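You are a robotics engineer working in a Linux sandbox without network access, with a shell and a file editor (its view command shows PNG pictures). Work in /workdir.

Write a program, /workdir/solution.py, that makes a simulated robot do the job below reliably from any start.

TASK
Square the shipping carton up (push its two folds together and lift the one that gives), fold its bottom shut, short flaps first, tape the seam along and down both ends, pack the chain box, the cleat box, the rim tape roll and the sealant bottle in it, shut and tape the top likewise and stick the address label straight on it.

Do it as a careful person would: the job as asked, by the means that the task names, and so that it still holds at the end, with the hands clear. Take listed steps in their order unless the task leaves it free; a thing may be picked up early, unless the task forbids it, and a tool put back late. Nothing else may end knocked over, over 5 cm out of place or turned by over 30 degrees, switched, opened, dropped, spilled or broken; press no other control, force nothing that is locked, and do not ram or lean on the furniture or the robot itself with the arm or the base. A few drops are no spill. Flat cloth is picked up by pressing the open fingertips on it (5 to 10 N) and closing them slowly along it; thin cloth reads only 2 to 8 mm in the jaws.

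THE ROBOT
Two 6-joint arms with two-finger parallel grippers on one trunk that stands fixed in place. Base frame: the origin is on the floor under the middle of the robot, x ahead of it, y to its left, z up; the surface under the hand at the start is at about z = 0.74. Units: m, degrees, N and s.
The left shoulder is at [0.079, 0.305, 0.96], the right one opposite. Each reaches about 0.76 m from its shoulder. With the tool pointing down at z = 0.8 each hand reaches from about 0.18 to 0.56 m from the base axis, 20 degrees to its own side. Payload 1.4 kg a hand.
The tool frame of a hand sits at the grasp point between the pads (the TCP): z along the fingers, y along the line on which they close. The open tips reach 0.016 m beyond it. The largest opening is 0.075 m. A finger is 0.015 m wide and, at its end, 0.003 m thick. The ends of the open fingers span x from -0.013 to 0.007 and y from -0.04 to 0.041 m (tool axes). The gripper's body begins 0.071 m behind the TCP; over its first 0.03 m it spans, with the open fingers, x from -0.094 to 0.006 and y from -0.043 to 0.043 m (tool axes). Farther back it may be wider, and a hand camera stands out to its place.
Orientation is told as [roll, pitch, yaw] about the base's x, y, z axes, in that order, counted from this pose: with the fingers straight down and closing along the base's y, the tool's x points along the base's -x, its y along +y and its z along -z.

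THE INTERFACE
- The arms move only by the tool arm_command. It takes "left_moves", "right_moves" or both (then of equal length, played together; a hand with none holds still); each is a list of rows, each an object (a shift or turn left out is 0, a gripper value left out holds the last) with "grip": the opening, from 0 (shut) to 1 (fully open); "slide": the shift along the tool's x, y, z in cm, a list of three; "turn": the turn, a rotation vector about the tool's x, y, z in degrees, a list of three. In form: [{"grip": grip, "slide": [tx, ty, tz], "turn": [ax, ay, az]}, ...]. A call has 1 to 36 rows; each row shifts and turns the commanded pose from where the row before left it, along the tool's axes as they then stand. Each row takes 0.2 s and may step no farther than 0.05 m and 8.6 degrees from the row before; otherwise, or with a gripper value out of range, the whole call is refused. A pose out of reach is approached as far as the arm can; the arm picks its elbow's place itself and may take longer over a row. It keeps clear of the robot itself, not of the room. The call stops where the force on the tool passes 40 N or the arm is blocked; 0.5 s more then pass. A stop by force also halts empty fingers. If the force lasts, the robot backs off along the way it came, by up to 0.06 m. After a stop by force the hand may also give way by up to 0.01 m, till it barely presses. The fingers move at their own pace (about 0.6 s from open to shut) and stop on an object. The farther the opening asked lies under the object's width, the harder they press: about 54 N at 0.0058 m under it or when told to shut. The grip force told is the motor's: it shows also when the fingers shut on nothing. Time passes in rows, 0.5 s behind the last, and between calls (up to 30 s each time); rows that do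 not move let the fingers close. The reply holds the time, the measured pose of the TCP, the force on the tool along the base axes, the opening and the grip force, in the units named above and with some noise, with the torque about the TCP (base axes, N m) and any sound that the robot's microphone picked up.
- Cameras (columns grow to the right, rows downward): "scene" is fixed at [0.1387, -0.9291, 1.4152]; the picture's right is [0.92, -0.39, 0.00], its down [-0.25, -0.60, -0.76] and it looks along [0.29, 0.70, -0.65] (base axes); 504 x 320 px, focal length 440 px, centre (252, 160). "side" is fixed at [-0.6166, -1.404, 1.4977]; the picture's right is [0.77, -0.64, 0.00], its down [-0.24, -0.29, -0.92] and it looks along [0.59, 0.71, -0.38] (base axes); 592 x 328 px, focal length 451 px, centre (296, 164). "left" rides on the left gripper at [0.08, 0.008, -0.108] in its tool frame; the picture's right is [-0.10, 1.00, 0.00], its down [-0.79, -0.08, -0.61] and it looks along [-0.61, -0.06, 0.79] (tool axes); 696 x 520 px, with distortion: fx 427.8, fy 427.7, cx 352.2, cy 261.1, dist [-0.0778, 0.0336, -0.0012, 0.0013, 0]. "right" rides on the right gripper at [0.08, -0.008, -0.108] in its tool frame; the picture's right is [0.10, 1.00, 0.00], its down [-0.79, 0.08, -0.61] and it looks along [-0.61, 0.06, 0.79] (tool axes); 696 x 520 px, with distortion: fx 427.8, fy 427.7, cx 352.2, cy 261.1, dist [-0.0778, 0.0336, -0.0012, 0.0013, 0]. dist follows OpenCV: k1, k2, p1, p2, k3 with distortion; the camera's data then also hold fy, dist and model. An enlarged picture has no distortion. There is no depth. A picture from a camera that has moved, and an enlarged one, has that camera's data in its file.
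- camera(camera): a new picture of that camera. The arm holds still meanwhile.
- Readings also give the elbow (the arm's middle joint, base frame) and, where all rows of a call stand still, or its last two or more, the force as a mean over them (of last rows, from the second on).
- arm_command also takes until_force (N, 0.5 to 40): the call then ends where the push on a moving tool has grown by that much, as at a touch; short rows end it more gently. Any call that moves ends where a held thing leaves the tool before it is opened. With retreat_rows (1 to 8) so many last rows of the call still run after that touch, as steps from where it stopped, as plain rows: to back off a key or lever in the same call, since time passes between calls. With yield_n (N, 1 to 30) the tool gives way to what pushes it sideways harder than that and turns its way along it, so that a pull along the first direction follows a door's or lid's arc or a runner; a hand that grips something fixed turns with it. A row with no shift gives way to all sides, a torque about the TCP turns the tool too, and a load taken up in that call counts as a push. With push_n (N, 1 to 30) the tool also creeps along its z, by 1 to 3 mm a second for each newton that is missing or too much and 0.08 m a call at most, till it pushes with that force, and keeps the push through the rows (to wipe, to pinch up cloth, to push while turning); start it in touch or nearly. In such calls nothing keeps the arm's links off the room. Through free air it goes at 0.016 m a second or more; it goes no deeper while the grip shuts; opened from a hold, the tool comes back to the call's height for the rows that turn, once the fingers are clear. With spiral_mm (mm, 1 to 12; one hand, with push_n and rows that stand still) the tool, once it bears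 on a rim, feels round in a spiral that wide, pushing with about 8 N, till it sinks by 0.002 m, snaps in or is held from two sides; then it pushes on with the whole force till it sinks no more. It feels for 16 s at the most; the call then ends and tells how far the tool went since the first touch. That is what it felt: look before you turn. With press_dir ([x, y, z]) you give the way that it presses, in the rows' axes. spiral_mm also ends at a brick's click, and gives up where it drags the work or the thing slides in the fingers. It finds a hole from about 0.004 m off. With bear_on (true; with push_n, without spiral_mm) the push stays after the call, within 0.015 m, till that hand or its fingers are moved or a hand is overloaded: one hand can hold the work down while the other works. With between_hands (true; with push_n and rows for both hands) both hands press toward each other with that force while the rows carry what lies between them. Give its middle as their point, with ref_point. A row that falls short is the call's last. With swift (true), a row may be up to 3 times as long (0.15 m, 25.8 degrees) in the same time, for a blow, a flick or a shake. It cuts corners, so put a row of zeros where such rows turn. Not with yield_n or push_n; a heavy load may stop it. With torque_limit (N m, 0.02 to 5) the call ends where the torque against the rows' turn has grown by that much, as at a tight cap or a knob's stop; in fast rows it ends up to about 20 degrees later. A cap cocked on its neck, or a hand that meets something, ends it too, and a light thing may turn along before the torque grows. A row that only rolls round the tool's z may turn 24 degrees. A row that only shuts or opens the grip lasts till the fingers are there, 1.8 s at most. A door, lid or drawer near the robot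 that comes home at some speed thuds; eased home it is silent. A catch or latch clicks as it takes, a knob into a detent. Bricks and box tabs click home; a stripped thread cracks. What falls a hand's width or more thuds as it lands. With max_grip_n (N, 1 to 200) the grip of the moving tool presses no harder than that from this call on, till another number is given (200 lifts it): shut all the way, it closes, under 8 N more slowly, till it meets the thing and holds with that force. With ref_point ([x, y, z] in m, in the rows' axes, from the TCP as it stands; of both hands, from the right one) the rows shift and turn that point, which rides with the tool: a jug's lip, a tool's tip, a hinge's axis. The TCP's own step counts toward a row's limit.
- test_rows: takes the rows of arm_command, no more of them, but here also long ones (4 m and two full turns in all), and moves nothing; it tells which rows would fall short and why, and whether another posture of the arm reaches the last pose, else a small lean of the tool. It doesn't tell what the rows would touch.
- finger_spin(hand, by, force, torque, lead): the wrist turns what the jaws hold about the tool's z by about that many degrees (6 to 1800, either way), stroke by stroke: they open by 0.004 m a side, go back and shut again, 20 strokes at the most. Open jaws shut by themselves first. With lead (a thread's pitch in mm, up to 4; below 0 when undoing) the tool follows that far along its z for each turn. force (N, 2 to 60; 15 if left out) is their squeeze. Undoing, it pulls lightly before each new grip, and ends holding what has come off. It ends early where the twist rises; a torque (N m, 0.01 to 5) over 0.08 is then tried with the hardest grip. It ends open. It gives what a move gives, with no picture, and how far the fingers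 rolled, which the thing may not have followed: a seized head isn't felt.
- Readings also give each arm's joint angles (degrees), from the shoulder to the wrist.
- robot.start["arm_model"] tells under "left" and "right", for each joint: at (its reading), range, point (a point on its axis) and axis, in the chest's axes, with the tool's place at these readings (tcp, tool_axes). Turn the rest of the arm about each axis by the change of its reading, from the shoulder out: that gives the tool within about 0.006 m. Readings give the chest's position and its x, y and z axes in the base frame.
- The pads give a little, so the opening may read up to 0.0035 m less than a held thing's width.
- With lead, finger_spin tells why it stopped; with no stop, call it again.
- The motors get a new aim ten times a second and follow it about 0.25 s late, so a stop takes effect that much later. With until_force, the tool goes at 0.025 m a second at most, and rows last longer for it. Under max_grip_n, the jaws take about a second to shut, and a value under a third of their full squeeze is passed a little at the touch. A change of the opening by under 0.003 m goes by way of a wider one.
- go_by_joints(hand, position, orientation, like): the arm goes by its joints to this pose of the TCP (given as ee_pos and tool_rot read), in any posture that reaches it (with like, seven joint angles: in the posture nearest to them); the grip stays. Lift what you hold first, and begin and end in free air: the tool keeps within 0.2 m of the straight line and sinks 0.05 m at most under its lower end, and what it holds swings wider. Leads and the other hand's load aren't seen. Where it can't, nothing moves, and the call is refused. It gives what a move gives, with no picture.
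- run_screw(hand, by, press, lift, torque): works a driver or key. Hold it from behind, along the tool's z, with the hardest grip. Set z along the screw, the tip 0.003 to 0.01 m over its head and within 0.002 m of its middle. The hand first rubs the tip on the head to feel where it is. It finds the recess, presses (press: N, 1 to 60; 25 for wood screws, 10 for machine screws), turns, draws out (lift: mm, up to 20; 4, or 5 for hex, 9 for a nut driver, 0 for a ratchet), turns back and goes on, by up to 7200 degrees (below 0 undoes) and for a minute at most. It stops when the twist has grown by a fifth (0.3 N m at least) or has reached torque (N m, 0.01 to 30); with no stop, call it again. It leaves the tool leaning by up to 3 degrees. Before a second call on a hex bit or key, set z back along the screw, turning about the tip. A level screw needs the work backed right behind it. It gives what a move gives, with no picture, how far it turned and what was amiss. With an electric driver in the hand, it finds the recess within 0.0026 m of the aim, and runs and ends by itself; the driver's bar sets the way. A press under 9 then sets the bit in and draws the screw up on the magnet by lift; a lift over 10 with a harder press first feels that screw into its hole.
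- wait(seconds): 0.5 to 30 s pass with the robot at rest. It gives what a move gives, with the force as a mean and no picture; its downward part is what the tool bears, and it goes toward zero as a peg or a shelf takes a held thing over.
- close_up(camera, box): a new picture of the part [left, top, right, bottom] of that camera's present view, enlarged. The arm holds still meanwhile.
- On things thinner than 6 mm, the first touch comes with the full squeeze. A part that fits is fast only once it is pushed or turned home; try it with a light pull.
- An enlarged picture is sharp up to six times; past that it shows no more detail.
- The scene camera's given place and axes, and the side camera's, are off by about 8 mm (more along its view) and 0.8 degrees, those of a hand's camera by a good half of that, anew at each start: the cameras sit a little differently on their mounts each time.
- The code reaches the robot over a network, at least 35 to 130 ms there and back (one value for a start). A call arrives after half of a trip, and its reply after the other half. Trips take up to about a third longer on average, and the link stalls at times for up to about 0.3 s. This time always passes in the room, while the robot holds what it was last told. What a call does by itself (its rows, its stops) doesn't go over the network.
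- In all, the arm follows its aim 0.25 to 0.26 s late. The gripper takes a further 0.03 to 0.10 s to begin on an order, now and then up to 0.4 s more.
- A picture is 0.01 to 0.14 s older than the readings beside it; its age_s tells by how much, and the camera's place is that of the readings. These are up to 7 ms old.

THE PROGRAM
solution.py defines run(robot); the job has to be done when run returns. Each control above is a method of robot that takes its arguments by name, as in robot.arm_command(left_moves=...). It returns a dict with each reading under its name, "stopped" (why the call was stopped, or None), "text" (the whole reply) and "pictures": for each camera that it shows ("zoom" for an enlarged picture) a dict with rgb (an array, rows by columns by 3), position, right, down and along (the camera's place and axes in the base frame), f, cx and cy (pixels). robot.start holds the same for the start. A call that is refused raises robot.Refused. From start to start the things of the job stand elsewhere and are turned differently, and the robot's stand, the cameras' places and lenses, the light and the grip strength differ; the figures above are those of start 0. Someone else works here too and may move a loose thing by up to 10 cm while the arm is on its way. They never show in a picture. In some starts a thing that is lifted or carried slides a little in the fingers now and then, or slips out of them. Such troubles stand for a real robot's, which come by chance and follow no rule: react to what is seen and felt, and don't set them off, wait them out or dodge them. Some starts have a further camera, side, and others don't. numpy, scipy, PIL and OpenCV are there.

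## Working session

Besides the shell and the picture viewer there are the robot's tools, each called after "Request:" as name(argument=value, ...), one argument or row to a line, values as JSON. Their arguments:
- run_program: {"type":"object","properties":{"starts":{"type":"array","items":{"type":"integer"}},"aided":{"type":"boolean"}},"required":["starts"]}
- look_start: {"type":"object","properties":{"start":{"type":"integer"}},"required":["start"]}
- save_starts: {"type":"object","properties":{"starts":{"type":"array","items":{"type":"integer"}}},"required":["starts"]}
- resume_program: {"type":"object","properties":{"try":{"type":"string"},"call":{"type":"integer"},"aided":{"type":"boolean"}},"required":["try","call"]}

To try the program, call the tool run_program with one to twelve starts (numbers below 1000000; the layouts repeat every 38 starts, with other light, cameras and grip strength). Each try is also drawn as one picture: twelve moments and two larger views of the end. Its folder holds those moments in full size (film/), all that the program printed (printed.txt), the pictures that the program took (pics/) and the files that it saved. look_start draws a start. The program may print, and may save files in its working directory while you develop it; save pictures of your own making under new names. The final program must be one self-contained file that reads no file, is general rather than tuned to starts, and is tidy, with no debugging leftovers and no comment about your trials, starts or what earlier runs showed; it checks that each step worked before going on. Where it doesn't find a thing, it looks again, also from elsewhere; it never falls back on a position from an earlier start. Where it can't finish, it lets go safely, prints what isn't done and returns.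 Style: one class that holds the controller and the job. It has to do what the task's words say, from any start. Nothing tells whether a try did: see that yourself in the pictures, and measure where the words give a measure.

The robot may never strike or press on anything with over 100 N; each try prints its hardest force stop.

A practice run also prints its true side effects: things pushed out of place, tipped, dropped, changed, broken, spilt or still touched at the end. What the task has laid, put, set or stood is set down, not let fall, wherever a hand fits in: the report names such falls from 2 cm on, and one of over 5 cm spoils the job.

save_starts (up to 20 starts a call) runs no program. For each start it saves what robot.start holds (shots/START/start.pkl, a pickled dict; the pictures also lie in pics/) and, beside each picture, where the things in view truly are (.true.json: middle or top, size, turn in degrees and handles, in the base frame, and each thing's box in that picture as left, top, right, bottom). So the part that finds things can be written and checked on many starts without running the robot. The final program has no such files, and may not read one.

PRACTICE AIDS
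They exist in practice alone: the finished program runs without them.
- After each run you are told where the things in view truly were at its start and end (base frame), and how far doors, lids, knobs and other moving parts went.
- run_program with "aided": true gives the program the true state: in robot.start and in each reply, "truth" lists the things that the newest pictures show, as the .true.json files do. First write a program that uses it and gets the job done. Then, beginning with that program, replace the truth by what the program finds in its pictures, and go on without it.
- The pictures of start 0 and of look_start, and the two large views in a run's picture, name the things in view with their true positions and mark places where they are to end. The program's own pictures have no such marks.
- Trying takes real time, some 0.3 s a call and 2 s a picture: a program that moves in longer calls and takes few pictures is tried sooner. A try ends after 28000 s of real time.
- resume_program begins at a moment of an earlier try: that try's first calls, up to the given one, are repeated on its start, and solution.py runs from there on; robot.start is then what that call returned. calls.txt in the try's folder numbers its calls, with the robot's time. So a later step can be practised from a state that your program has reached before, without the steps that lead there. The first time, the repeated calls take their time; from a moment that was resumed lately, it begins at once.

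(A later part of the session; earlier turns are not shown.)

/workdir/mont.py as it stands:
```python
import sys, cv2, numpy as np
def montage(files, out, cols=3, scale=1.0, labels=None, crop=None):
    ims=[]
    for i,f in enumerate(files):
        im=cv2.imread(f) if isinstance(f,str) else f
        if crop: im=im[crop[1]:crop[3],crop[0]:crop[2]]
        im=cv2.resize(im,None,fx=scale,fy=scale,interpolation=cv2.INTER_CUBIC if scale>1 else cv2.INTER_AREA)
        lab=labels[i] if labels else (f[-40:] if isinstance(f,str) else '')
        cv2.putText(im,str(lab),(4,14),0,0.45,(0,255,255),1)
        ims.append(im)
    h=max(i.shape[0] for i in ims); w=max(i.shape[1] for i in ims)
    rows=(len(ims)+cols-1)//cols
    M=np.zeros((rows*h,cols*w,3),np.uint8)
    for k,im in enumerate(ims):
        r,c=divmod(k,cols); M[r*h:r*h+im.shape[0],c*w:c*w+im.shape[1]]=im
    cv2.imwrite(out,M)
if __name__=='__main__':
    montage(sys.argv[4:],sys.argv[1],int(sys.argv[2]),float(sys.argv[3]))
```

```bash
cd /workdir; sed -n '1355,1774p' job.py
```

```text
            self.go(backer, *self.on_flap(backer, long, 0, away=0.025, radius=0)[:2])

    def ready(self, folded=0):
        """Sees to it that the carton stands on its spot with so many of its upper flaps folded, and gives its pose."""
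        for turn_number in range(9):
            pose = self.look_at_carton()
            short, long = pose[9:11], pose[11:]
            if pose[5]:
                self.stand_up(pose)
            elif turn_number < 3 and (np.linalg.norm(pose[:2] - SPOT[:2]) > 0.04 or abs(wrap(pose[3] - SEAM)) > 10):
                self.centre()
            elif folded > 0 and min(short) < 80 and max(long) < 30:
                self.fold(False, HANDS if np.ptp(short) < 15 else [HANDS[short.argmin()]], 153)
            elif folded > 2 and min(long) < 40:
                self.fold(True, [HANDS[int(long[0] >= 40)]], 86)
            else:
                return pose
        raise Trouble('the carton does not stay as it is left')

    def turn_over(self):
        for _ in range(3):
            if not self.ready()[6]:
                return
            self.lay_down()
        raise Trouble('the carton does not turn over')

    # ---- the goods ----

    @staticmethod
    def hold(name, pose, yaw, lean, sideways, offset=0., rise=0.):
        """Pose of the fingertips that hold one of the goods from above, by offset beyond its middle and by rise higher than usual."""
        height = 2 * extents(name, pose)[2]
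        depth = min(GOODS[name][0][2], height - 0.01) + 0.01 * (abs(sin(sideways)) - max(sin(lean), 0)) - rise
        return np.r_[pose[:2], TABLE + height - depth] + heading(yaw) * offset, tool(yaw, lean, sideways, 0)

    def best_grasp(self, hand, name, pose, style, boxes, width=None):
        """The best way for a hand to hold one of the goods in this style."""
        options, width = [], width or 2 * extents(name, pose)[1]
        yaws = [pose[3] + 180 * (style[0] > 0)] if pose[4] else range(0, 360, 15) if name in ROUND else [pose[3], pose[3] + 180]
        for play in (0.018, 0.01):
            body = hand_balls(width + play)
            for yaw in yaws:
                at, axes = self.hold(name, pose, yaw, *style)
                room = self.fit(hand, [(at, axes), (at + Z * 0.05, axes)], body, boxes)
                if room > -50:
                    room = min(room, 1000 * self.clutter_gap(self.balls(hand, self.solve(hand, at, axes)[0], body)) + 3)
                options.append((min(room, 6) + 200 * (play - 0.018), width + play, at, axes))
        worth, opening, at, axes = max(options, key=lambda option: option[0])
        balls = goods_balls(name, pose)
        return SimpleNamespace(hand=hand, name=name, worth=worth, pose=(at, axes), home=None, way=-Z * 0.05, width=width, opening=opening,
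                               play=0.009, squeeze=25, cargo=np.c_[TIP + (balls[:, :3] - at) @ axes, balls[:, 3]],
                               load=(GOODS[name][1], TIP + (pose[:3] - at) @ axes))

    def packing_grasp(self, name, pose, boxes):
        return self.best_grasp('right', name, pose, PACKING[name][2], boxes, PACKING[name][3])

    def any_grasps(self, name):
        """All ways to take one of the goods, each with the style of setting it down upright, the best first."""
        pose, boxes, ways = self.things[name], self.obstacles(name), []
        for hand, (taking, putting) in itertools.product(HANDS, STYLES[bool(pose[4]) + 2 * bool(pose[5])]):
            grasp = self.best_grasp(hand, name, pose, taking, boxes)
            grasp.worth -= abs(taking[0]) / 40 + abs(taking[1]) / 10
            ways.append((grasp, putting))
        return sorted(ways, key=lambda way: -way[0].worth)

    def set_aside(self, name, zones, worth):
        """Moves one of the goods to the free place outside the zones that is worth most, and sets it upright there."""
        boxes, height, places = self.obstacles(name), GOODS[name][0][2], []
        others = [part[1:] for part in boxes]
        for x, y, yaw in block(np.arange(self.front + 0.035, 0.6, 0.02), np.arange(-0.4, 0.5, 0.02), [0] if name in ROUND else range(0, 180, 30)):
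            pose = np.array([x, y, TABLE + height, yaw, 0, 0])
            balls = goods_balls(name, pose)
            room = min(box_gaps(balls, others).min(), self.clutter_gap(balls))
            if room > 0.012 and balls[:, 0].min() > self.front + 0.005 and (not zones or box_gaps(balls, stack(zones)).min() > 0.008):
                places.append((200 * min(room, 0.04) + worth(pose), pose))
        ways, tried, tipped = self.any_grasps(name), set(), self.things[name][4:].any()
        for grasp, style in ways:
            if (grasp.hand, style) in tried or grasp.worth < min(0, ways[0][0].worth - 2):
                continue
            tried.add((grasp.hand, style))
            best = -np.inf, None
            for merit, pose in sorted(places, key=lambda place: -place[0]):
                if merit + 4 > best[0]:
                    there = self.best_grasp(grasp.hand, name, pose, style, boxes)
                    if there.worth > 0 and not zones:
                        there.worth = min(there.worth, max(self.packing_grasp(name, pose, boxes).worth, 0.1 * tipped))
                    if there.worth > 0:
                        best = max(best, (merit + there.worth, there.pose), key=lambda option: option[0])
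            if best[1]:
                self.take(grasp)
                self.put(grasp.hand, *best[1])
                return self.find_lost()
        raise Trouble(f'there is no free place for the {name}')

    def clear(self):
        """Moves the goods that lie where the carton is to be worked on, and tells how far the carton is to be slid first."""
        def zones(name):
            height = 2 * GOODS[name][0][2]
            return [(SPOT, turn(Z, SEAM), np.array([0.185, 0.15, 0.3])),
                    (flat[:3] + heading(flat[3]) * (GABLE + by) / 2, axes_of(flat), np.array([0.21 + height + abs(by) / 2, 0.108 + height, 0.3]))]

        flat = self.things['flat carton']
        by = self.best_shift(flat) if flat[6] <= 7 else 0
        for _ in range(2 * len(GOODS)):
            names = [name for name in GOODS if box_gaps(goods_balls(name, self.things[name]), stack(zones(name))).min() < 0]
            if not names:
                return by
            name = max(names, key=lambda name: self.any_grasps(name)[0][0].worth)
            start = self.look_for(name)
            self.set_aside(name, zones(name), lambda pose: 30 * min(np.linalg.norm(pose[:2] - HANDOVER[:2]), 0.12)
                           - 10 * np.linalg.norm(pose[:2] - start[:2]))
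        raise Trouble('the table cannot be cleared')

    def pack(self, name):
        """Brings one of the goods to where the right hand can take it, and puts it into the carton."""
        (along, across, height), (turned, *lean), _, _ = PACKING[name]
        if name in self.things:
            self.ready()
            self.look_for(name)
        for _ in range(5):
            if name not in self.things:
                return
            grasp = self.packing_grasp(name, self.things[name], self.obstacles(name))
            if grasp.worth < -1 or self.things[name][4:].any():
                self.set_aside(name, [], lambda pose: -10 * np.linalg.norm(pose[:2] - HANDOVER[:2]))
                continue
            top, seam = self.carton
            self.take(grasp)
            self.put('right', np.r_[top[:2], TABLE + height] + heading(seam) * along + heading(seam - 90) * across,
                     tool(seam + turned, *lean, 0), 0.22 - height + extents(name, grasp.lying)[2], 0.012 + 0.006 * self.failures)
            self.find_lost()
        raise Trouble(f'the {name} does not get into the carton')

    # ---- the tape gun ----

    def gun_grasp(self, pose, side=0, lean=25, twist=0):
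        """A grasp on the handle of the lying gun; the jaws turn the gun by twist as they close."""
        hold = tool(side, lean, 0, 0)
        axes = turn(Z, pose[3] + twist) @ hold
        at, way = np.r_[pose[:2], TABLE + 0.029] + turn(Z, pose[3]) @ GUN_GRASP + axes @ TIP, axes[:, 2] * 0.08
        worth = self.fit('right', [(at, axes), (at - way, axes)], hand_balls(SPAN), [part[1:] for part in self.obstacles('tape gun')])
        return SimpleNamespace(hand='right', name='tape gun', worth=worth, pose=(at, axes), home=None, way=way, width=0.022, opening=SPAN,
                               play=0.04, squeeze=200, cargo=np.c_[(GUN_BALLS[:, :3] - GUN_GRASP) @ hold, GUN_BALLS[:, 3]],
                               load=(4.5, (X * 0.02 - GUN_GRASP) @ hold))

    def working_grasp(self, pose):
        return max((self.gun_grasp(pose, twist=twist) for twist in range(0, 25, 4)), key=lambda grasp: min(grasp.worth, 2))

    def bring_gun_home(self):
        """Takes the gun in whatever way the hand can, and lays it where it was found."""
        grasp, home = max(([self.gun_grasp(pose, *style) for pose in (self.things['tape gun'], self.gun_home)] for style in GUN_STYLES),
                          key=lambda pair: min(pair[0].worth, pair[1].worth, 5))
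        grasp.home = home.pose
        self.take(grasp)
        self.put_back('right')

    def take_gun(self):
        self.work_with('right', TIP)
        grasp = self.working_grasp(self.look_for('tape gun'))
        if grasp.worth < min(self.working_grasp(self.gun_home).worth, 2) - 3:
            self.bring_gun_home()
            grasp = self.working_grasp(self.look_for('tape gun'))
        grasp.home = self.working_grasp(self.gun_home).pose
        self.take(grasp)
        self.work_with('right', (ROLLER - GUN_GRASP) @ GUN_HOLD)

    def tidy_gun(self):
        """Sees to it that the gun lies where it was found."""
        for _ in range(3):
            off = self.look_for('tape gun') - self.gun_home
            if np.linalg.norm(off[:2]) < 0.03 and abs(wrap(off[3])) < 19:
                return
            self.bring_gun_home()
        raise Trouble('the tape gun does not stay in its place')

    def gun_at(self, along, up, tilt, force=NONE):
        """Pose of the roller over the seam, from the middle of the carton's top; the handle leads by tilt."""
        top, seam = self.carton
        way = heading(seam)
        x, y = -Z * cos(tilt) - way * sin(tilt), Z * sin(tilt) - way * cos(tilt)
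        return top + Z * up + way * along, np.column_stack([x, y, cross(x, y)]) @ GUN_HOLD, force

    def hold_down(self):
        """Presses both long flaps shut with the open fingers of the left hand, near the far end of the seam."""
        top, seam = self.carton
        at, axes = top + Z * 0.008 + heading(seam) * 0.065, tool(seam, -40, 0, 0)
        self.travel('left', at + Z * 0.07, axes, grip=0.7)
        self.move({'left': [(at + Z * up, axes, -Z * force) for up, force in ((0.03, 0), (0.016, 5), (0.008, 9), (0, 14))]}, step=0.005)
        if self.pose('left')[0][2] > at[2] + 0.012:
            raise Trouble('the long flaps do not lie flat')
        self.things['carton'][11:] = 90

    def brace(self):
        """Holds the shut carton down with a fingertip of the left hand, beside the seam."""
        top, seam = self.carton
        at, axes = top + Z * 0.009 + heading(seam - 90) * 0.056, tool(seam, -37, -37, 0)
        self.travel('left', at + Z * 0.025, axes, grip=0)
        self.move({'left': [(at, axes), (at, axes, -Z * 14)]}, step=0.006)

    def lift_off(self, hand):
        at, axes = self.pose(hand)
        self.move({hand: [(at, axes), (at + Z * 0.035, axes)]}, step=0.01)

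    def lay_strip(self):
        """Tapes the seam from half way up the near end to half way down the far end, while the left hand holds the carton.
        The roller would be thrown off the corners if it pressed there, so it goes round them in the air."""
        def roll(along, up, tilt, forward=0, down=0, within=1.):
            """Leads the roller on, and learns from where it gets to where the carton's faces are and how the arm strays."""
            at, axes, force = self.gun_at(along, up, tilt, way * forward - Z * down)
            normal = unit(force) if force.any() else NONE
            for _ in range(4):
                self.go('right', at + face + stray, axes, force, step=0.004)
                miss = self.pose('right')[0] - at - face
                sunk = miss @ normal
                miss -= normal * sunk
                if np.linalg.norm(miss) > 0.035:
                    raise Trouble('the tape gun is caught')
                face[:] += normal * np.clip(sunk, -0.006, 0.006) * (np.linalg.norm(miss) < 0.015)
                stray[:] = np.clip(stray - normal * (stray @ normal) - 0.6 * miss, -0.015, 0.015)
                if np.linalg.norm(miss - aside * (miss @ aside)) < within:
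                    break
            if 'snap' in self.heard and up > -0.05:
                raise Trouble('the tape has torn')

        gaping = min(self.things['carton'][11:]) < 80
        way, aside, face, stray = heading(self.carton[1]), heading(self.carton[1] - 90), np.zeros(3), np.zeros(3)
        end, over = LONG + BOARD / 2 + ROLLER_RADIUS, BOARD / 2 + ROLLER_RADIUS
        self.take_gun()
        (self.hold_down if gaping else self.brace)()
        self.travel('right', *self.gun_at(-end - 0.025, -0.05, 15)[:2])
        self.heard = ''
        for stage in ((-end - 0.006, -0.05, 15), (-end, -0.05, 15, 5), (-end, -0.03, 15, 5), (-end, -SKIP[0], 15, 5, 0, 0.003),
                      (-end - 0.002, -SKIP[0], 15), (-end, over + 0.003, 15), (SKIP[1] - LONG, over + 0.003, 15, 0, 0, 0.003),
                      (SKIP[1] - LONG, over, 15, 0, 7)):
            roll(*stage)
        self.heard = ''
        for stage in ((-0.065, over, 15, 0, 7), (-0.03, over, 15, 0, 7)):
            roll(*stage)
        if 'rip' not in self.heard:
            raise Trouble('the tape has not stuck')
        if gaping:
            self.lift_off('left')
            self.brace()
        for stage in ((0, over, 22, 0, 7), (0.035, over, 30, 0, 7), (0.07, over, 43, 0, 7), (LONG - SKIP[2], over, 50, 0, 7, 0.003),
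                      (LONG - SKIP[2], over + 0.002, 50), (end + 0.005, over, 50), (end + 0.005, -SKIP[3], 50, 0, 0, 0.003),
                      (end, -SKIP[3] - 0.003, 50, -5), (end, -0.033, 50, -5), (end, -0.052, 50, -5, 0, 0.005)):
            roll(*stage)
        for tilt in (35, 27, 20):
            if 'snap' not in self.heard:
                roll(end, -0.052, tilt, -4)
        self.strips += 1
        self.go('right', *self.gun_at(end + 0.04, -0.04, 25), step=0.008)
        self.lift_off('left')
        self.rest('left')
        self.put_back('right')

    def taped(self):
        """Whether the tape, which is redder than the board beside it, shows along the shut seam and on both ends."""
        if min(self.look_at_carton()[11:]) < 75 or self.things['carton'][5]:
            return False
        top, seam = self.carton
        strip = np.array([[along, 0, 0.002] for along in np.linspace(-0.085, 0.085, 12)]
                         + [[side * (LONG + 0.002), 0, -down] for side in (-1, 1) for down in (0.018, 0.03)])
        normals = np.array([Z] * 12 + [-X, -X, X, X]) @ turn(Z, seam).T
        points, redder, seen = top + strip @ turn(Z, seam).T, 0, 0
        views = self.overviews(solids('carton', self.things['carton'])[0])
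        for hand, leg in (('right', slice(12, 14)), ('left', slice(14, 16))):
            self.rest(HANDS[hand == 'left'])
            views += self.peer(hand, np.vstack([points[:12:5], *[points[leg] - Z * 0.005] * 5]), views)
        for view in views:
            place = self.camera_place(view)
            spots = pixels(view, place, points[:, None] + np.outer((0, -0.052, 0.052), heading(seam - 90)))
            rays = place[0] - points
            facing = ((rays * normals).sum(1) > 0.2 * np.linalg.norm(rays, axis=1)) & (sample(view.free, spots) > 250).all(1)
            red = sample(cv2.blur(view.tint[0].astype(np.float32), (3, 3)), spots)
            redder, seen = redder + facing * (red[:, 0] - red[:, 1:].mean(1)), seen + facing
        return not (redder < 0.06 * seen).any()

    def tape(self):
        """Lays strips till one covers the seam and both ends."""
        while not self.strips or not self.taped():
            if self.strips == 3:
                self.undone.append('tape a seam all the way')
                break
            self.ready(4)
            self.lay_strip()
        self.tidy_gun()
        self.strips = 0

    # ---- the label ----

    def stick_label(self):
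        """Peels the label off by its loose end, lays it along the seam on one flap and presses it on."""
        def pinch(way, pitch, side):
            return frame(way * cos(pitch) - Z * sin(pitch), cross(way, Z) * side)

        def ways(pitch, side):
            peel, lay = pinch(ahead, pitch, side), pinch(-way, pitch, side)
            return ([(fed[:3] - ahead * back + Z * up, peel) for back, up in PEELING],
                    [(place + way * along + Z * up, lay) for along, up in LAYING])

        self.ready(4)
        fed = self.look_for('address label', swing=60)
        top, seam = self.carton
        ahead, way = heading(fed[3] + 90), heading(seam)
        place = top + Z * 0.0015 + heading(seam - 90) * 0.037
        body, boxes = self.body('left', 0.03), self.obstacles('address label', 'carton')
        peel, lay = max((ways(pitch, side) for pitch in (35, 42, 28, 49) for side in (1, -1)),
                        key=lambda poses: min(self.fit('left', sum(poses, []), body, boxes), 4))
        self.travel('left', *peel[0], grip=0.4)
        shifted = self.glance('address label', 'left')
        peel = [shifted(*pose) for pose in peel]
        self.go('left', *peel[1], step=0.008)
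        self.settle('left')
        self.shift('left', peel[2][0] - peel[1][0], step=0.005)
        self.grip('left', 0)
        self.move({'left': peel[3:]}, step=0.005)
        self.cargo['left'] = np.array([[*(TIP + Z * 0.03), 0.045], [*(TIP + Z * 0.06), 0.045]])
        self.travel('left', *lay[0])
        self.cargo['left'] = np.zeros((0, 4))
        self.settle('left')
        self.move({'left': [(*pose, self.goal['left'][2]) for pose in lay[1:]]}, step=0.004)
        dabbing = tool(seam, 25, 18, 150)
        self.travel('right', place - way * 0.005 + Z * 0.03, dabbing, grip=0)
        self.move({'right': [(place - way * 0.005 + Z * 0.003, dabbing), (place - way * 0.005, dabbing, -Z * 5)]}, step=0.005)
        self.grip('left', 0.12)
        self.shift('left', way * 0.025 + Z * 0.008, step=0.004)
        self.shift('left', way * 0.04 + Z * 0.04, step=0.01)
        self.rest('left')
        for along, across in block((0, 0.042, -0.042), (-0.022, 0.022), [0])[:, :2]:
            at = place + way * along + heading(seam - 90) * across
            self.move({'right': [(self.goal['right'][0] + Z * 0.015, dabbing), (at + Z * 0.015, dabbing), (at, dabbing),
                                 (at, dabbing, -Z * 6)]}, step=0.006)
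            self.call('wait', seconds=0.5)
        self.go('right', at + Z * 0.04, step=0.01)

    def label_slant(self):
        """How far the label on the carton is turned from the seam, or None if none shows there."""
        top, seam = self.carton
        with contextlib.suppress(Trouble):
            stuck = self.look_for('loose label', [np.r_[top + Z * 0.0015 + heading(seam - 90) * 0.037, seam + 90, 0, 0]], 30)
            if np.linalg.norm(stuck[:2] - top[:2]) < 0.09:
                return abs(wrap(stuck[3] - seam - 90, 180))
        return None

    def label(self):
        slant = self.label_slant() if self.failures else None
        if slant is None:
            self.stick_label()
            slant = self.label_slant()
        if slant is None:
            raise Trouble('the label is not on the carton')
        if slant > 8:
            self.undone.append('get the label straight')

    # ---- the job ----

    def back_off(self, hand):
        """Opens the jaws if they pinch something, and draws the hand back and up; out of the carton, straight up."""
        point, axes, _ = self.goal[hand]
        ways = [Z * 0.05]
        if hand not in self.held:
            self.unload(hand)
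            ways.insert(0, -axes[:, 2] * 0.04)
            if self.reading[hand + '_grasp_force'] > 3 and self.opening(hand) > 0.001:
                self.grip(hand, self.opening(hand) / SPAN + 0.2)
        if 'carton' in self.things and (np.abs((point - self.carton[0]) @ turn(Z, self.carton[1]))[:2] < [LONG, SHORT]).all():
            ways = [Z * 0.03] * int((self.carton[0][2] + FLAP + 0.07 - point[2]) / 0.03)
        for by in ways:
            if self.margin(hand, [(self.goal[hand][0] + by, axes)]) > 2:
                with contextlib.suppress(Trouble):
                    self.shift(hand, by, step=0.015)

    def let_go(self):
        """Eases off, puts back what the hands hold and takes them away."""
        with contextlib.suppress(Trouble):
            self.move({hand: [self.pose(hand)] for hand in HANDS}, step=0.01)
        for hand in HANDS:
            self.back_off(hand)
        for hand in sorted(HANDS, key=lambda hand: hand in self.held):
            if hand in self.held:
                self.put_back(hand)
            self.rest(hand)

    def steps(self):
        short, long = functools.partial(self.ready, 2), functools.partial(self.ready, 4)
        return [('look over the table', self.survey), ('make room', self.clear), ('square the carton up', self.square),
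                ('stand it on its head', self.ready), ('fold the short bottom flaps', short), ('fold the long bottom flaps', long),
                ('tape the bottom', self.tape), ('turn the carton over', self.turn_over),
                *((f'pack the {name}', functools.partial(self.pack, name)) for name in GOODS),
                ('fold the short top flaps', short), ('fold the long top flaps', long), ('tape the top', self.tape),
                ('stick the label on', self.label)]

    def attempt(self, title, step):
        """Tries a step a few times, clearing up after each failure; tells whether it is done."""
        for self.failures in range(6):
            try:
                if self.failures:
                    self.let_go()
                    self.find_lost()
                step()
                return True
            except Trouble as trouble:
                print(f'Trying to {title}: {trouble}')
        return False

    def run(self):
        steps = self.steps()
        while steps and self.attempt(*steps[0]):
            steps.pop(0)
        for _ in range(3):
            with contextlib.suppress(Trouble):
                self.let_go()
                break
        self.undone += [title for title, _ in steps]
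        print('Not done: ' + ', '.join(self.undone) if self.undone else 'The carton is packed, taped and labelled.')


def run(robot):
    Packer(robot).run()
```

```bash
cd /workdir; sed -n '893,1096p' job.py; cat dev.py
```

```text
    def picture(self, hand):
        return self.view_of(hand, self.call('camera', camera=hand)['pictures'][hand])

    def overviews(self, points):
        """Enlarged pictures of these points from the fixed cameras."""
        views = []
        for camera in sorted(set(self.lenses) - set(HANDS)):
            lens = self.lenses[camera]
            spots, size = pixels(lens, self.camera_place(lens), points), np.array(lens.free.shape[::-1])
            if ((spots > 0) & (spots < size)).all(1).any():
                half = size * np.clip(1.25 * max(np.ptp(spots, axis=0) / size), 0.2, 1) / 2
                middle = np.clip((spots.max(0) + spots.min(0)) / 2, half, size - half)
                box = np.r_[middle - half, middle + half].round().astype(int).tolist()
                views.append(self.view_of(camera, self.call('close_up', camera=camera, box=box)['pictures']['zoom']))
        return views

    def peer(self, hand, points, others=(), but=None):
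        """Pictures these points from a place that is clear of everything and unlike those of the other views."""
        lens, body, other = self.lenses[hand], self.body(hand, SPAN), self.other_arm(hand)
        boxes, screens, middle = self.obstacles(), self.obstacles(but), (points.max(0) + points.min(0)) / 2
        now, taken = self.solve(hand, *self.goal[hand][:2])[0], [view.joints for view in others if view.camera == hand]
        near, options = 0.17 + 0.4 * np.linalg.norm(np.ptp(points, axis=0)), []
        for slant, bearing, roll, tilt, distance in self.random.uniform([0, 0, 0, 8, near], [60, 360, 360, 22, near + 0.15], (1500, 5)):
            ray = heading(bearing) * sin(slant) - Z * cos(slant)
            eye, camera = middle - ray * distance, frame(ray, heading(roll)) @ turn(X, -tilt)
            axes = camera @ lens.axes.T
            pose = eye + axes @ (self.point[hand] - lens.position), axes
            q, margin = self.solve(hand, *pose)
            if margin > 10:
                shown = (sample(lens.free, pixels(lens, (eye, camera), points)[None]) > 0).mean()
                novelty = min([70, *(np.linalg.norm((q - old) * SWAY ** 0.5) for old in taken)])
                options.append((shown + 0.008 * novelty - 0.0015 * np.linalg.norm((q - now) * SWAY), q, pose, eye))
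        best = None, -np.inf
        for worth, q, pose, eye in sorted(options, key=lambda option: -option[0]):
            if worth > best[1] and self.room(hand, q, body, boxes, other) > 0.045:
                worth -= hidden(points + Z * 0.005, eye, screens).mean() + (ball_gap(np.linspace([*middle, 0.03], [*eye, 0], 12), other) < 0)
                best = max(best, (pose, worth), key=lambda option: option[1])
        if best[0] is None:
            return []
        self.travel(hand, *best[0], grip=1)
        return [self.picture(hand)]

    def find(self, name, views, guesses, reach=0.12, swing=180):
        """Looks for a thing in these views, around the guesses at its pose, and notes where it is; tells whether it was found."""
        best = None
        for rank, guess in enumerate(guesses):
            doubt = doubt_of(name, guess)
            if name == 'card':
                searched = self.search_card(guess, views, reach)
            else:
                searched = self.search(name, guess, views, reach, range(-swing, swing + 1, 6) if doubt[3] else [0])
                searched = self.search(name, searched, views, 0.04, range(-6, 7, 3) if doubt[3] else [0])
            for start in [guess, searched] + ([searched + np.r_[NONE, 180, 0, 0]] if name.endswith('box') else []):
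                fit = self.refine(name, start, doubt, views)
                fit.worth = fit.share - (fit.unsure > 0.003) - bool(rank) * (0.1 if name in GOODS else 0.02)
                best = fit if best is None or fit.worth > best.worth else best
            if best.share > 0.85 and name != 'carton':
                break
        if best.share < 0.55 or best.unsure > 0.003:
            return False
        self.things[name] = best.pose
        self.lost.discard(name)
        return True

    def look_for(self, name, guesses=None, swing=180):
        """Finds a thing that may have moved, from more and more places."""
        guesses, views = guesses or (postures(name, self.things[name]) if name in GOODS else [self.things[name]]), []
        points = solids(name, guesses[0])[0]
        points = points[::len(points) // 30 + 1]
        hands = ['right'] if name == 'tape gun' else HANDS if 'carton' in name else [HANDS[bool(guesses[0][1] < -0.1)]]
        for hand in set(HANDS) - set(hands):
            self.rest(hand)
        for attempt in range(4):
            around = points + (points - guesses[0][:3]) * [1, 1, 0] * attempt * 0.04 / np.abs(points - guesses[0][:3]).max()
            for hand in hands:
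                views += self.peer(hand, around, views, name)
            if attempt % 2 == 0:
                views += self.overviews(around)
            if views and self.find(name, views, guesses, 0.12 + 0.1 * attempt, swing):
                return self.things[name]
        raise Trouble(f'the {name} is not to be found')

    def shows_inside(self, name):
        """Whether one of the goods shows in the open carton, from one of a few places."""
        top, seam = self.carton
        floor = top + block((-0.07, 0, 0.07), (-0.04, 0, 0.04), [0.04 - WALL]) @ turn(Z, seam).T
        rim, views = top + block((-LONG, LONG), (-SHORT, SHORT), [0]) @ turn(Z, seam).T, []
        for _ in range(3):
            views += self.peer('right', floor, views)
            for view in views[-1:]:
                place, window = self.camera_place(view), np.zeros_like(view.free)
                paint(window, pixels(view, place, rim), 1)
                shown = (colour_map(view, SHAPES[name][0]) > 0.6) & (window * view.free > 0)
                if shown.sum() * (np.linalg.norm(place[0] - floor.mean(0)) / view.focal[0]) ** 2 > 0.00015:
                    return True
        return False

    def find_lost(self):
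        """Finds what has left the hands, on the table or else in the carton, where it counts as packed."""
        for name in sorted(self.lost):
            near = name in GOODS and 'carton' in self.things and np.linalg.norm((self.things[name] - self.things['carton'][:6])[:2]) < 0.18
            if near and self.shows_inside(name):
                del self.things[name]
                self.lost.discard(name)
            else:
                self.look_for(name)

    def glance(self, name, hand):
        """Finds a thing once more from where the hand is about to take it, and gives that as a turn and a shift of the hand."""
        before = self.things[name]
        fit = self.refine(name, before, doubt_of(name, before) / 4, [self.picture(hand)])
        if fit.share < 0.5 and fit.visible > 15:
            raise Trouble(f'the {name} is not where it was')
        after = self.things[name] = fit.pose
        turned = turn(Z, after[3] - before[3])
        return lambda point, axes: (np.r_[after[:2], before[2]] + turned @ (point - before[:3]), turned @ axes)

    def check_unmoved(self, name):
        """Makes sure that the carton is still there, now that the hands have come."""
        pose = self.things[name]
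        fit = self.refine(name, pose, doubt_of(name, pose) / 3, [self.picture(hand) for hand in HANDS] + self.overviews(solids(name, pose)[0]))
        if fit.share < 0.4 or np.linalg.norm(fit.pose[:2] - pose[:2]) > 0.008:
            raise Trouble(f'the {name} is not where it was')

    def map_table(self, views):
        """Finds the table's front edge, and how far each spot of it is from things that are none of the job's."""
        cells = block(np.arange(0, 1, CELL), np.arange(-0.8, 0.8, CELL), [TABLE]).reshape(round(1 / CELL), -1, 3)
        bare, steps = np.zeros(cells.shape[:2], bool), []
        for view in views:
            spots = pixels(view, self.camera_place(view), cells)
            seen = sample(view.free, spots) > 250
            logs = np.log(sample(view.rgb, spots) + 5.)
            tint = np.hypot(*(sample(part.astype(np.float32), spots) for part in view.tint))
            bare |= seen & (tint < 0.1) & (np.abs(logs.mean(2) - np.log(view.brightness + 5) + 0.1) < 0.35)
            steps.append(np.where(seen[2:] & seen[:-2], np.abs(logs[2:] - logs[:-2]).max(2).clip(0, 0.25), np.nan))
        steps, rows = np.array(steps), np.arange(round(0.1 / CELL), round(0.36 / CELL))
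        self.front = (1 + rows[(np.nansum(steps, (0, 2)) / (np.isfinite(steps).sum((0, 2)) + 100))[rows].argmax()]) * CELL
        boxes = stack(box for name, pose in self.things.items() for box in bounds(name, pose))
        known = np.array([box_gaps(np.insert(row + Z * 0.01, 3, 0.02, axis=1), boxes) < 0 for row in cells])
        bare = cv2.morphologyEx((bare | known | (cells[..., 0] < self.front + 0.015)).astype(np.uint8), cv2.MORPH_CLOSE, np.ones((3, 3)))
        self.bare = cv2.distanceTransform(bare, cv2.DIST_L2, 5) * CELL

    def clutter_gap(self, balls):
        """How far those of the balls that are low over the table keep from other people's things."""
        low = balls[balls[:, 2] - balls[:, 3] < TABLE + 0.035]
        return (sample(self.bare, (low[None, :, 1::-1] + [0.8, 0]) / CELL)[0] - low[:, 3]).min() if len(low) else 1

    def survey(self):
        """Pictures the table from many places, calibrates the arms and cameras, and finds everything."""
        if not self.lenses:
            for hand in HANDS:
                self.find_fingers(hand, self.robot.start['pictures'][hand])
            self.lenses = {camera: self.view_of(camera, picture) for camera, picture in self.robot.start['pictures'].items()}
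        self.things, self.fixtures, views = {}, [TABLE_TOP], list(self.lenses.values())
        flat = self.search('flat carton', np.array([0.45, -0.2, TABLE, -90, 0, 0, 2]), views, 0.25, range(-60, 61, 6))
        corners = solids('flat carton', flat)[0][::3]
        card = np.array([corners[:, 0].max(), flat[1] - 0.05, TABLE, 0, -60, 0])
        self.fixtures = [(TABLE_TOP[0] + Z * 0.08, *TABLE_TOP[1:]), *(bounds('card', card + np.r_[Y * y, NONE])[0] for y in (-0.2, 0.2, 0.6))]
        self.rest('left')
        for _ in range(5):
            views += self.peer('right', corners, views)
        for _ in range(2):
            views += self.peer('right', block((0.33, 0.63), flat[1] - np.array([0.25, 0.45]), [TABLE]), views)
        self.rest('right')
        views += self.overviews(corners) + self.overviews(block((0.3, 0.8), (-0.6, 0.4), (TABLE, TABLE + 0.1)))
        for _ in range(4):
            views += self.peer('left', corners, views)
        for y in (0.2, 0.3, 0.4, 0.5):
            views += self.peer('left', block((0.3, 0.45, 0.6), flat[1] + y + np.array([-0.1, 0.1]), [TABLE]), views)
        self.fixtures = [TABLE_TOP]
        fit = self.calibrate(flat, views)
        if fit.share < 0.5:
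            raise Trouble('the flat carton is not to be found')
        self.things['flat carton'], self.goal = fit.pose, {hand: (*self.pose(hand), NONE) for hand in HANDS}
        guesses = {'card': (card + np.r_[0.04, np.zeros(5)], 0.2, 0), 'tape gun': ([0.48, flat[1] - 0.4, TABLE + 0.029, 0, 0, 0], 0.2, 180),
                   'address label': ([0.55, flat[1] + 0.3, TABLE + 0.075, -90, 0, 0], 0.22, 60),
                   **{name: ([0.45, flat[1] + 0.3, TABLE + half[2], 0, 0, 0], 0.26, 90) for name, (half, _) in GOODS.items()}}
        for name, (guess, reach, swing) in guesses.items():
            if not self.find(name, views, [np.array(guess)], reach, swing):
                self.look_for(name, [np.array(guess)], swing)
        self.recalibrate(views)
        self.gun_home = self.things['tape gun']
        self.fixtures += bounds('card', np.r_[self.things['card'][:3] + Y * CARD_SPACING, card[3:]])
        self.map_table(views)

    # ---- the carton ----

    @property
    def carton(self):
        """The standing carton: the middle of its top, and the bearing of its seam."""
        pose = self.things['carton']
        return np.r_[pose[:2], TABLE + pose[6] + WALL] + heading(pose[3] + 90) * pose[8], pose[3]

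    def look_at_carton(self):
        """Finds the carton as it is meant to be by now, or else, in part or wholly, as it was; unless nothing has moved since."""
        if self.seen_at != self.reading['t']:
            meant = self.things['carton']
            changed = np.abs(meant - self.former) > [0.03, 0.03, 0.03, *[15] * 10]
            guesses = [meant] + [self.former] * bool(changed.any())
            if changed[9:].sum() == 2 and not changed[5]:
                guesses += [np.where(np.arange(13) == flap, self.former, meant) for flap in 9 + np.flatnonzero(changed[9:])]
            self.former, self.seen_at = self.look_for('carton', guesses, 36).copy(), self.reading['t']
        return self.things['carton']

"""practice wrapper: logging, truth, resume"""
import os; os.environ['OMP_NUM_THREADS']=os.environ['OPENBLAS_NUM_THREADS']='1'
import sys,time,pickle,traceback,copy; sys.path.insert(0,'/workdir')
from job import *
import job
cv2.setNumThreads(1)
np.set_printoptions(precision=3,suppress=True,linewidth=200)
_log=open('log.txt','w')
_tr=open('trace.txt','w')
def trace(*a): _tr.write(' '.join(str(x) for x in a)+'\n'); _tr.flush()
def log(*a): _log.write(' '.join(str(x) for x in a)+'\n'); _log.flush(); trace(*a)
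job.print=log
def loads(path):
    out=[]
    with open(path,'rb') as f:
        while True:
            try: out.append(pickle.load(f))
            except EOFError: return out
def dump(name,x):
    with open(name,'ab') as f: pickle.dump(x,f)
mm=lambda v:np.round(np.asarray(v)*1000).astype(int).tolist()
class Dev(Packer):
    spoil=None; loud=(); first=0; last=99; tries=4
    def __init__(s,robot,resume=None,**kw):
        s.truth={}; s.now={}; s.n=0; s.index=0; s.step=''
        super().__init__(robot)
        if resume:
            name,f,*new=resume; s.__dict__.update(pickle.load(open(f'/workdir/runs/{name}/state{f}.pkl','rb'))); s.first=(new or [f])[0]
            if s.gun_home is None: s.gun_home=s.things.get('tape gun')
            if s.former is None and 'carton' in s.things: s.former=s.things['carton'].copy()
            log('resumed',s.t,robot.start.get('t'))
        s.t0=time.time(); s.__dict__.update(kw); s.learn(robot.start); pickle.dump(robot.start,open('start.pkl','wb'))
    def learn(s,r):
        if 'truth' in r:
            s.now={t['name'].replace('shipping carton ',''):t for t in r['truth']}; s.truth.update(s.now)
    def call(s,control,**kw):
        r=super().call(control,**kw); s.n+=1; s.learn(r)
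        if control=='go_by_joints': log('   resync',kw['hand'],r.get('stopped'))
        return r
    def steps(s): s.index=s.first; return super().steps()[s.first:s.last+1]
    def attempt(s,title,step):
        s.t=s.reading['t']; s.step=title
        pickle.dump({k:v for k,v in s.__dict__.items() if k not in('robot','reading','now','loud','last','tries','fits','spoil')},open(f'state{s.index}.pkl','wb'))
        log('== %d %s [call %d, t %.0f, real %.0f, cpu %.0f]'%(s.index,title,s.n,s.t,time.time()-s.t0,time.process_time())); count=[0]
        def wrapped():
            count[0]+=1
            if count[0]>s.tries: raise SystemExit
            try: step()
            except Trouble as e: log('   !! TROUBLE',[f'{f.name}:{f.lineno}' for f in traceback.extract_tb(e.__traceback__) if 'job.py' in f.filename]); s.report('at',HANDS); s.angles(); raise
        ok=super().attempt(title,wrapped); s.angles(); s.index+=1
        if s.index>s.last: s.t=s.reading['t']; pickle.dump({k:v for k,v in s.__dict__.items() if k not in('robot','reading','now','loud','last','tries','fits','spoil')},open(f'state{s.index}.pkl','wb')); log('== end call',s.n)
        return ok
    def let_go(s):
        try: super().let_go()
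        except Trouble as e: log('   !! LET_GO',e,[f'{f.name}:{f.lineno}' for f in traceback.extract_tb(e.__traceback__) if 'job.py' in f.filename]); raise
    def run(s):
        try: super().run()
        except SystemExit: log('gave up')
        except Exception: log(traceback.format_exc())
        import resource; log('finished t %.0f real %.0f cpu %.0f mem %d'%(s.reading['t'],time.time()-s.t0,time.process_time(),resource.getrusage(0).ru_maxrss//1024))
    def line(s,tag,hands):
        t='   [%d] %s'%(s.n,tag)
        for h in hands:
            p,R=s.pose(h); g=s.goal[h]
            t+=' |%s %s e%s a%.0f F%s'%(h[0],mm(p),mm(p-g[0]),np.linalg.norm(turn_between(R,g[1])),np.round(s.felt(h)).astype(int).tolist())+(' w%.0f'%(s.opening(h)*1000) if s.opening(h)>.0005 else '')
        for l in s.reading.get('text','').split('\n'):
            if l and not l.startswith(('t:','left_','right_','chest','left joints','right joints','stops so far','stopped in')): t+=' // '+l[:90]
        return t.replace(', ',' ')
    def report(s,tag,hands): log(s.line(tag,hands))
    def move(s,ways,*a,**kw):
        super().move(ways,*a,**kw); f=sys._getframe(1); names=[]
        while f.f_code.co_name in('go','shift','travel','move','settle','roll','rest','push','<listcomp>'): names.append(f.f_code.co_name); f=f.f_back
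        fn=f.f_code.co_name
        if 'rest' in names or fn=='peer': return
        if s.spoil and s.spoil(s,fn,f): s.spoil=None; raise Trouble('spoilt on purpose')
        if fn=='lay_strip' and s.load['right'][0]>4 and 'right' in ways: return s.gun()
        g=lambda *ks:' '+' '.join('%s%.0f'%(k[0],s.now[k]['now']) for k in ks if k in s.now)
        end='top' if s.index>7 else 'bottom'
        trace(s.line(fn+':%d'%f.f_lineno,ways)+(g('right wall') if fn in('open_up','bend_over') else g(*[k+' '+end+' flap' for k in('left','right','back','front')]) if fn in('fold','hold_down') else ''))
    def angles(s):
        t=' '.join('%s=%.0f'%(k[0]+k.split()[1][0].upper(),v['now']) for k,v in sorted(s.now.items(),key=lambda a:a[0].split()[1:]+a[0].split()[:1]) if 'now' in v and k.split()[0] in('left','right','front','back'))
        c=s.now.get('shipping carton'); log('       ',t,c and (mm(c['centre']),c['yaw'],c['tilt']))
    def view_of(s,camera,picture):
        v=super().view_of(camera,picture); v.n=s.n
        if s.n: dump('views.pkl',(s.n,camera,{k:x for k,x in picture.items() if k!='rgb'},{k:x for k,x in s.reading.items() if k not in('pictures','truth')}))
        return v
    def refine(s,*a,**k):
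        r=super().refine(*a,**k); s.fits=getattr(s,'fits',[])[-20:]+[r]
        f=sys._getframe(1).f_code.co_name
        if f in('glance','check_unmoved','check'):
            s.note(a[0],a[3],[a[1]],()); s.show(f,r,len(a[3]))
        return r
    offset=NONE
    def versus(s,name,pose):
        t=s.truth.get({'tape gun':'red tape gun','flat carton':'shipping carton','carton':'shipping carton','loose label':'address label'}.get(name,name))
        if not t: return ''
        if name=='carton':
            A=axes_of(pose); d=min((pose[:3]+A@(k*SHORT*(Y*cos(pose[7])+X*sin(pose[7]))+Z*(pose[6]+WALL/2)+Y*pose[8]/2)-t['centre'] for k in(1,-1)),key=np.linalg.norm)
        else: d=pose[:3]-t['centre']
        return 'err %s %.1f'%(mm(d-s.offset),0 if name in ROUND else wrap(pose[3]-t['yaw'],180))+(' tilt %s'%t['tilt'] if t.get('tilt') and name!='carton' else '')
    def note(s,name,views,guesses,a):
        dump('finds.pkl',dict(n=s.n,name=name,views=[(v.n,v.camera) for v in views],guesses=guesses,args=a,things=copy.deepcopy(s.things),errors=dict(s.errors),mount=s.mount,fixtures=s.fixtures,truth=s.truth))
    def show(s,tag,f,n):
        pose=f.pose
        log(('   [%d] %s %s %dv %.2f/%d u%.1f %s %.0f %s %s'%(s.n,tag,f.name,n,f.share,f.visible,1000*f.unsure,mm(pose[:3]),pose[3],np.round(pose[7:]*np.r_[1,1000,1,1,1,1]).astype(int).tolist() if f.name=='carton' else 'TIPPED%s'%pose[4:] if f.name in GOODS and pose[4:].any() else '',s.versus(f.name,pose))).replace(', ',' '))
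    def find(s,name,views,guesses,*a):
        s.fits=[]; s.note(name,views,guesses,a); ok=super().find(name,views,guesses,*a)
        s.show('found' if ok else 'MISSED',max(s.fits,key=lambda f:f.worth),len(views)); s.fits=[]
        return ok
    def calibrate(s,*a):
        f=super().calibrate(*a); s.show('calib',f,len(a[1])); return f
    def recalibrate(s,*a):
        super().recalibrate(*a)
        if 'shipping carton' in s.truth: s.offset=(s.things['flat carton'][:3]-s.truth['shipping carton']['centre'])*[1,1,0]
        log('   recalib',mm(s.offset),*[np.round(s.errors[h][[0,1,2,3,4,5,12,13,14]],1).tolist() for h in HANDS]); log('   ',*[k.split()[-2 if 'box' in k else -1]+s.versus(k,p)[3:].replace(', ',' ') for k,p in s.things.items()])
    def map_table(s,v):
        super().map_table(v); log('   front %.3f'%s.front); cv2.imwrite('bare.png',np.clip(s.bare[::-1,::-1]*4000,0,255).astype(np.uint8))
    def take(s,g):
        log('   take',g.hand,g.name,mm(g.pose[0]),'open',mm(g.opening),'worth %.1f'%g.worth); super().take(g)
    def put(s,hand,point,*a):
        log('   put',hand,s.held[hand].name,mm(point)); super().put(hand,point,*a)
    def shows_inside(s,name):
        def tracer(f,ev,arg):
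            if f.f_code.co_name!='shows_inside' or 'job.py' not in f.f_code.co_filename: return None
            if ev=='return' and 'window' in f.f_locals:
                L=f.f_locals; v=L['view']; k=(np.linalg.norm(L['place'][0]-L['floor'].mean(0))/v.focal[0])**2*1e6
                top,seam=s.carton; w=lambda t:mm((np.array(t['centre'])+s.offset-np.r_[top[:2],TABLE])@np.column_stack([heading(seam),heading(seam-90),Z]))
                log(('   [%d] inside %s %s %dv %s | %s'%(s.n,name,arg,len(L['views']),[int(k*((colour_map(v,SHAPES[g][0])>.6)&(L['window']*v.free>0)).sum()) for g in GOODS],
                    ' '.join('%s%s %.0f/%s'%(g[:2],w(s.now[g]),wrap(s.now[g]['yaw']-seam,180),s.now[g].get('tilt',0)) for g in GOODS if g in s.now and max(np.abs(w(s.now[g])))<110))).replace(', ',' '))
            return tracer
        sys.settrace(tracer)
        try: return super().shows_inside(name)
        finally: sys.settrace(None)
    def true_roller(s):
        g=s.now.get('red tape gun')
        if not g: return None
        c=np.array(g['centre']); h=np.array(g['handles'][0]); G0=s.pose('right')[1]@GUN_HOLD.T
        gz=G0[:,2]; v=h-c; v=unit(v-gz*(v@gz)); gx=turn(gz,-np.degrees(np.arctan2(.017,.09)))@-v
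        return c+np.column_stack([gx,cross(gz,gx),gz])@ROLLER+s.offset
    def gun(s):
        r=s.true_roller(); top,seam=s.carton; f=lambda p:mm([(p-top)@heading(seam),(p-top)@heading(seam-90),p[2]-top[2]]); F=s.felt('right')
        trace(('   [%d] roller goal %s read %s true %s F %s %s'%(s.n,f(s.goal['right'][0]),f(s.pose('right')[0]),None if r is None else f(r),np.round([F@heading(seam),F@heading(seam-90),F[2]]).astype(int).tolist(),''.join(l[6:] for l in s.reading['text'].split('\n') if 'heard' in l))).replace(', ',' '))
    def taped(s):
        def tracer(f,ev,arg):
            if f.f_code.co_name!='taped' or 'job.py' not in f.f_code.co_filename: return None
            if ev=='return' and 'seen' in f.f_locals: L=f.f_locals; log('   tape',np.round(100*L['redder']/np.maximum(L['seen'],1)).astype(int),L['seen'])
            return tracer
        sys.settrace(tracer)
        try: return super().taped()
        finally: sys.settrace(None)
    def hold_down(s):
        super().hold_down()

def layout(robot):
    import json,glob
    c=[t for t in robot.start['truth'] if t['name']=='shipping carton'][0]['centre']
    def d(n):
        t=[t for t in json.load(open(f'/workdir/shots/{n}/pics/000_scene.true.json'))['things'] if t['name']=='shipping carton'][0]
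        return np.linalg.norm(np.array(t['centre'])-c)
    return min(range(38),key=d)
```

```bash
cd /workdir; ls runs/072_start15 | head -30; cat solution.py; cat off.py | head -60; sed -n '362,402p' job.py
```

```text
calls.txt
film
film.png
finds.pkl
g0.pkl
g0.png
g1.pkl
g1.png
log.txt
pics
printed.txt
solution.py
start.pkl
state6.pkl
trace.txt
views.pkl
import sys; sys.path.insert(0,'/workdir')
from dev import *
class T(Dev):
    def lay_strip(s):
        s.take_gun(); s.hold_down()
        for k,p in enumerate(((-.135,.04,15),(-.10,.03,15))):
            s.travel('right',*s.gun_at(*p)[:2]); s.settle('right'); s.gun()
            v=s.picture('left'); cv2.imwrite(f'g{k}.png',v.rgb[...,::-1])
            pickle.dump((v,s.true_roller(),s.pose('right'),s.carton,s.camera_place(v)),open(f'g{k}.pkl','wb'))
        raise SystemExit
def run(robot):
    T(robot,resume=('070_start15',6),last=6,tries=1).run()
"""offline helpers"""
import sys,pickle,time,json,glob; sys.path.insert(0,'/workdir'); sys.path.insert(0,'/workdir/tmp')
from job import *
from lay import things
np.set_printoptions(precision=4,suppress=True,linewidth=200)
def fake(start): return Packer(SimpleNamespace(start=start))
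def draw(P,view,items,scale=1,cmap=None):
    im=view.rgb[...,::-1].copy() if cmap is None else np.dstack([(colour_map(view,cmap)*255).astype(np.uint8)]*3)
    for c in cv2.findContours(255-view.free,cv2.RETR_LIST,cv2.CHAIN_APPROX_NONE)[0]: cv2.polylines(im,[c],True,(255,255,0),1)
    for name,pose in items:
        pl=P.camera_place(view); cs,parts=solids(name,pose); r=render(view.free.shape,pixels(view,pl,cs),cs,parts,pl[0])
        for c in cv2.findContours((r==2).astype(np.uint8),cv2.RETR_LIST,cv2.CHAIN_APPROX_NONE)[0]: cv2.polylines(im,[c],True,(255,0,255),1)
        for p in P.sight(name,pose,view,.004,P.obstacles(name)).at: cv2.circle(im,tuple(np.round(p).astype(int)),1,(0,255,0),-1)
    return cv2.resize(im,None,fx=scale,fy=scale,interpolation=cv2.INTER_AREA)
def sheet(ims,cols,out='/workdir/tmp/m.png'):
    h=max(i.shape[0] for i in ims); w=max(i.shape[1] for i in ims); S=np.zeros((h*-(-len(ims)//cols),w*cols,3),np.uint8)
    for k,i in enumerate(ims): S[k//cols*h:k//cols*h+i.shape[0],k%cols*w:k%cols*w+i.shape[1]]=i
    cv2.imwrite(out,S)
def loads(path):
    out=[]
    with open(path,'rb') as f:
        while True:
            try: out.append(pickle.load(f))
            except EOFError: return out
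class Rec:
    """a run's finds and views, offline"""
    def __init__(s,run):
        s.d=f'/workdir/runs/{run}'; s.finds=loads(s.d+'/finds.pkl'); s.metas=loads(s.d+'/views.pkl'); st=int(run.split('start')[1])
        try: s.start=pickle.load(open(s.d+'/start.pkl','rb'))
        except FileNotFoundError: s.start=pickle.load(open(f'/workdir/shots/{st}/start.pkl','rb'))
        s.P=fake(s.start); files=sorted(glob.glob(f'{s.d}/pics/*.png'),key=lambda f:int(f.split('/')[-1].split('_')[0])); files=[f for f in files if '/000_' not in f]
        s.metas=[m for k,m in enumerate(s.metas) if sum(o[0]==m[0] for o in s.metas)==1]; s.files=files
    def view(s,n,cam):
        P=s.P
        if n==0: P.reading=s.start; return P.view_of(cam,s.start['pictures'][cam])
        k=[k for k,m in enumerate(s.metas) if m[0]==n and m[1]==cam][0]; _,_,meta,P.reading=s.metas[k]
        f=sorted(glob.glob(f'{s.d}/pics/*.png'),key=lambda f:int(f.split('/')[-1].split('_')[0]))[k-len(s.metas)]
        return P.view_of(cam,dict(meta,rgb=cv2.imread(f)[...,::-1].copy()))
    def pick(s,name=None,n=None,k=0):
        f=[f for f in s.finds if name in(None,f['name']) and n in(None,f['n'])][k]; P=s.P
        P.errors=dict(f['errors']); P.mount=dict(f['mount']); P.things={k:v.copy() for k,v in f['things'].items()}; P.fixtures=f['fixtures']
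        f['v']=[s.view(*v) for v in f['views']]
        return f
def crop(P,view,name,pose,size=220,cmap=None,pad=1.5,lines=True):
    pl=P.camera_place(view); cs,parts=solids(name,pose); sp=pixels(view,pl,cs); H,W=view.free.shape
    c=(sp.max(0)+sp.min(0))/2; half=max(np.ptp(sp,axis=0).max()/2*pad,12)
    if not(0<c[0]<W and 0<c[1]<H): return None
    k=size/2/half; M=np.array([[k,0,size/2-k*c[0]],[0,k,size/2-k*c[1]]])
    src=view.rgb[...,::-1].copy() if cmap is None else np.dstack([(colour_map(view,cmap)*255).astype(np.uint8)]*3)
    im=cv2.warpAffine(src,M,(size,size),flags=cv2.INTER_LINEAR); T=lambda p:p@M[:,:2].T+M[:,2]
    if lines:
        r=render((size,size),T(sp),cs,parts,pl[0])
        for q in cv2.findContours((r==2).astype(np.uint8),cv2.RETR_LIST,cv2.CHAIN_APPROX_NONE)[0]: cv2.polylines(im,[q],True,(255,0,255),1)
        s=P.sight(name,pose,view,.004,P.obstacles(name))
        for p in (T(s.at) if len(s.at) else []): cv2.circle(im,tuple(np.round(p).astype(int)),1,(0,255,0),-1)
        cv2.putText(im,'%d/%d'%(len(s.at),s.visible),(2,12),0,.45,(0,255,255),1)
    return im
def tpose(f,name):
    t=f['truth'][{'tape gun':'red tape gun'}.get(name,name)]; return np.r_[t['centre'],t['yaw'],0,0]
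def pixels(view, place, points):
    """Where points show in a view whose camera has this place and these axes."""
    seen = (points - place[0]) @ place[1]
    x, y = np.moveaxis(seen[..., :2] / np.maximum(seen[..., 2:], 0.01), -1, 0)
    k1, k2, p1, p2 = view.distortion
    r = np.minimum(x * x + y * y, 2)
    gain = 1 + k1 * r + k2 * r * r
    return np.stack([x * gain + 2 * p1 * x * y + p2 * (r + 2 * np.minimum(x * x, 2)),
                     y * gain + 2 * p2 * x * y + p1 * (r + 2 * np.minimum(y * y, 2))], -1) * view.focal + view.centre


def sample(image, spots):
    """The image at these places (rows of them); nothing outside it."""
    return cv2.remap(image, spots.astype(np.float32), None, cv2.INTER_LINEAR)


def paint(image, spots, value):
    cv2.fillConvexPoly(image, cv2.convexHull(np.clip(spots * 16, -1e6, 1e6).round().astype(np.int32)), value, shift=4)


def render(size, spots, corners, parts, eye):
    """A picture with 2 where a thing shows its colour, 1 where it shows its other parts and 0 elsewhere."""
    image = np.zeros(size, np.uint8)
    for a, b, painted in sorted(parts, key=lambda part: -np.linalg.norm(corners[part[0]:part[1]].mean(0) - eye)):
        paint(image, spots[a:b], 1 + painted)
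    return image


def colour_map(view, colour):
    """From 0 to 1, how much each pixel has this colour."""
    if colour == 'black':
        return np.clip(1.3 - 1.3 * view.rgb.mean(2, dtype=np.float32) / view.brightness, 0, 1)
    if colour == 'white':
        return np.clip(0.5 + np.log(view.rgb.mean(2, dtype=np.float32) / view.brightness + 0.01), 0, 1)
    hue, leeway, half = COLOURS[colour]
    red, blue = view.tint.astype(np.float32)
    along, aside = red * float(cos(hue)) + blue * float(sin(hue)), blue * float(cos(hue)) - red * float(sin(hue))
    return np.clip(along / (2 * half), 0, 1) * np.clip(3 - 2.5 * np.abs(aside) / (np.abs(along) * float(np.radians(leeway)) + 0.03), 0, 1)


Trouble = RuntimeError
```

```bash
cd /workdir; python3 mont.py tmp/m.png 2 1 runs/072_start15/g0.png runs/072_start15/g1.png
```

```text
(no output)
```

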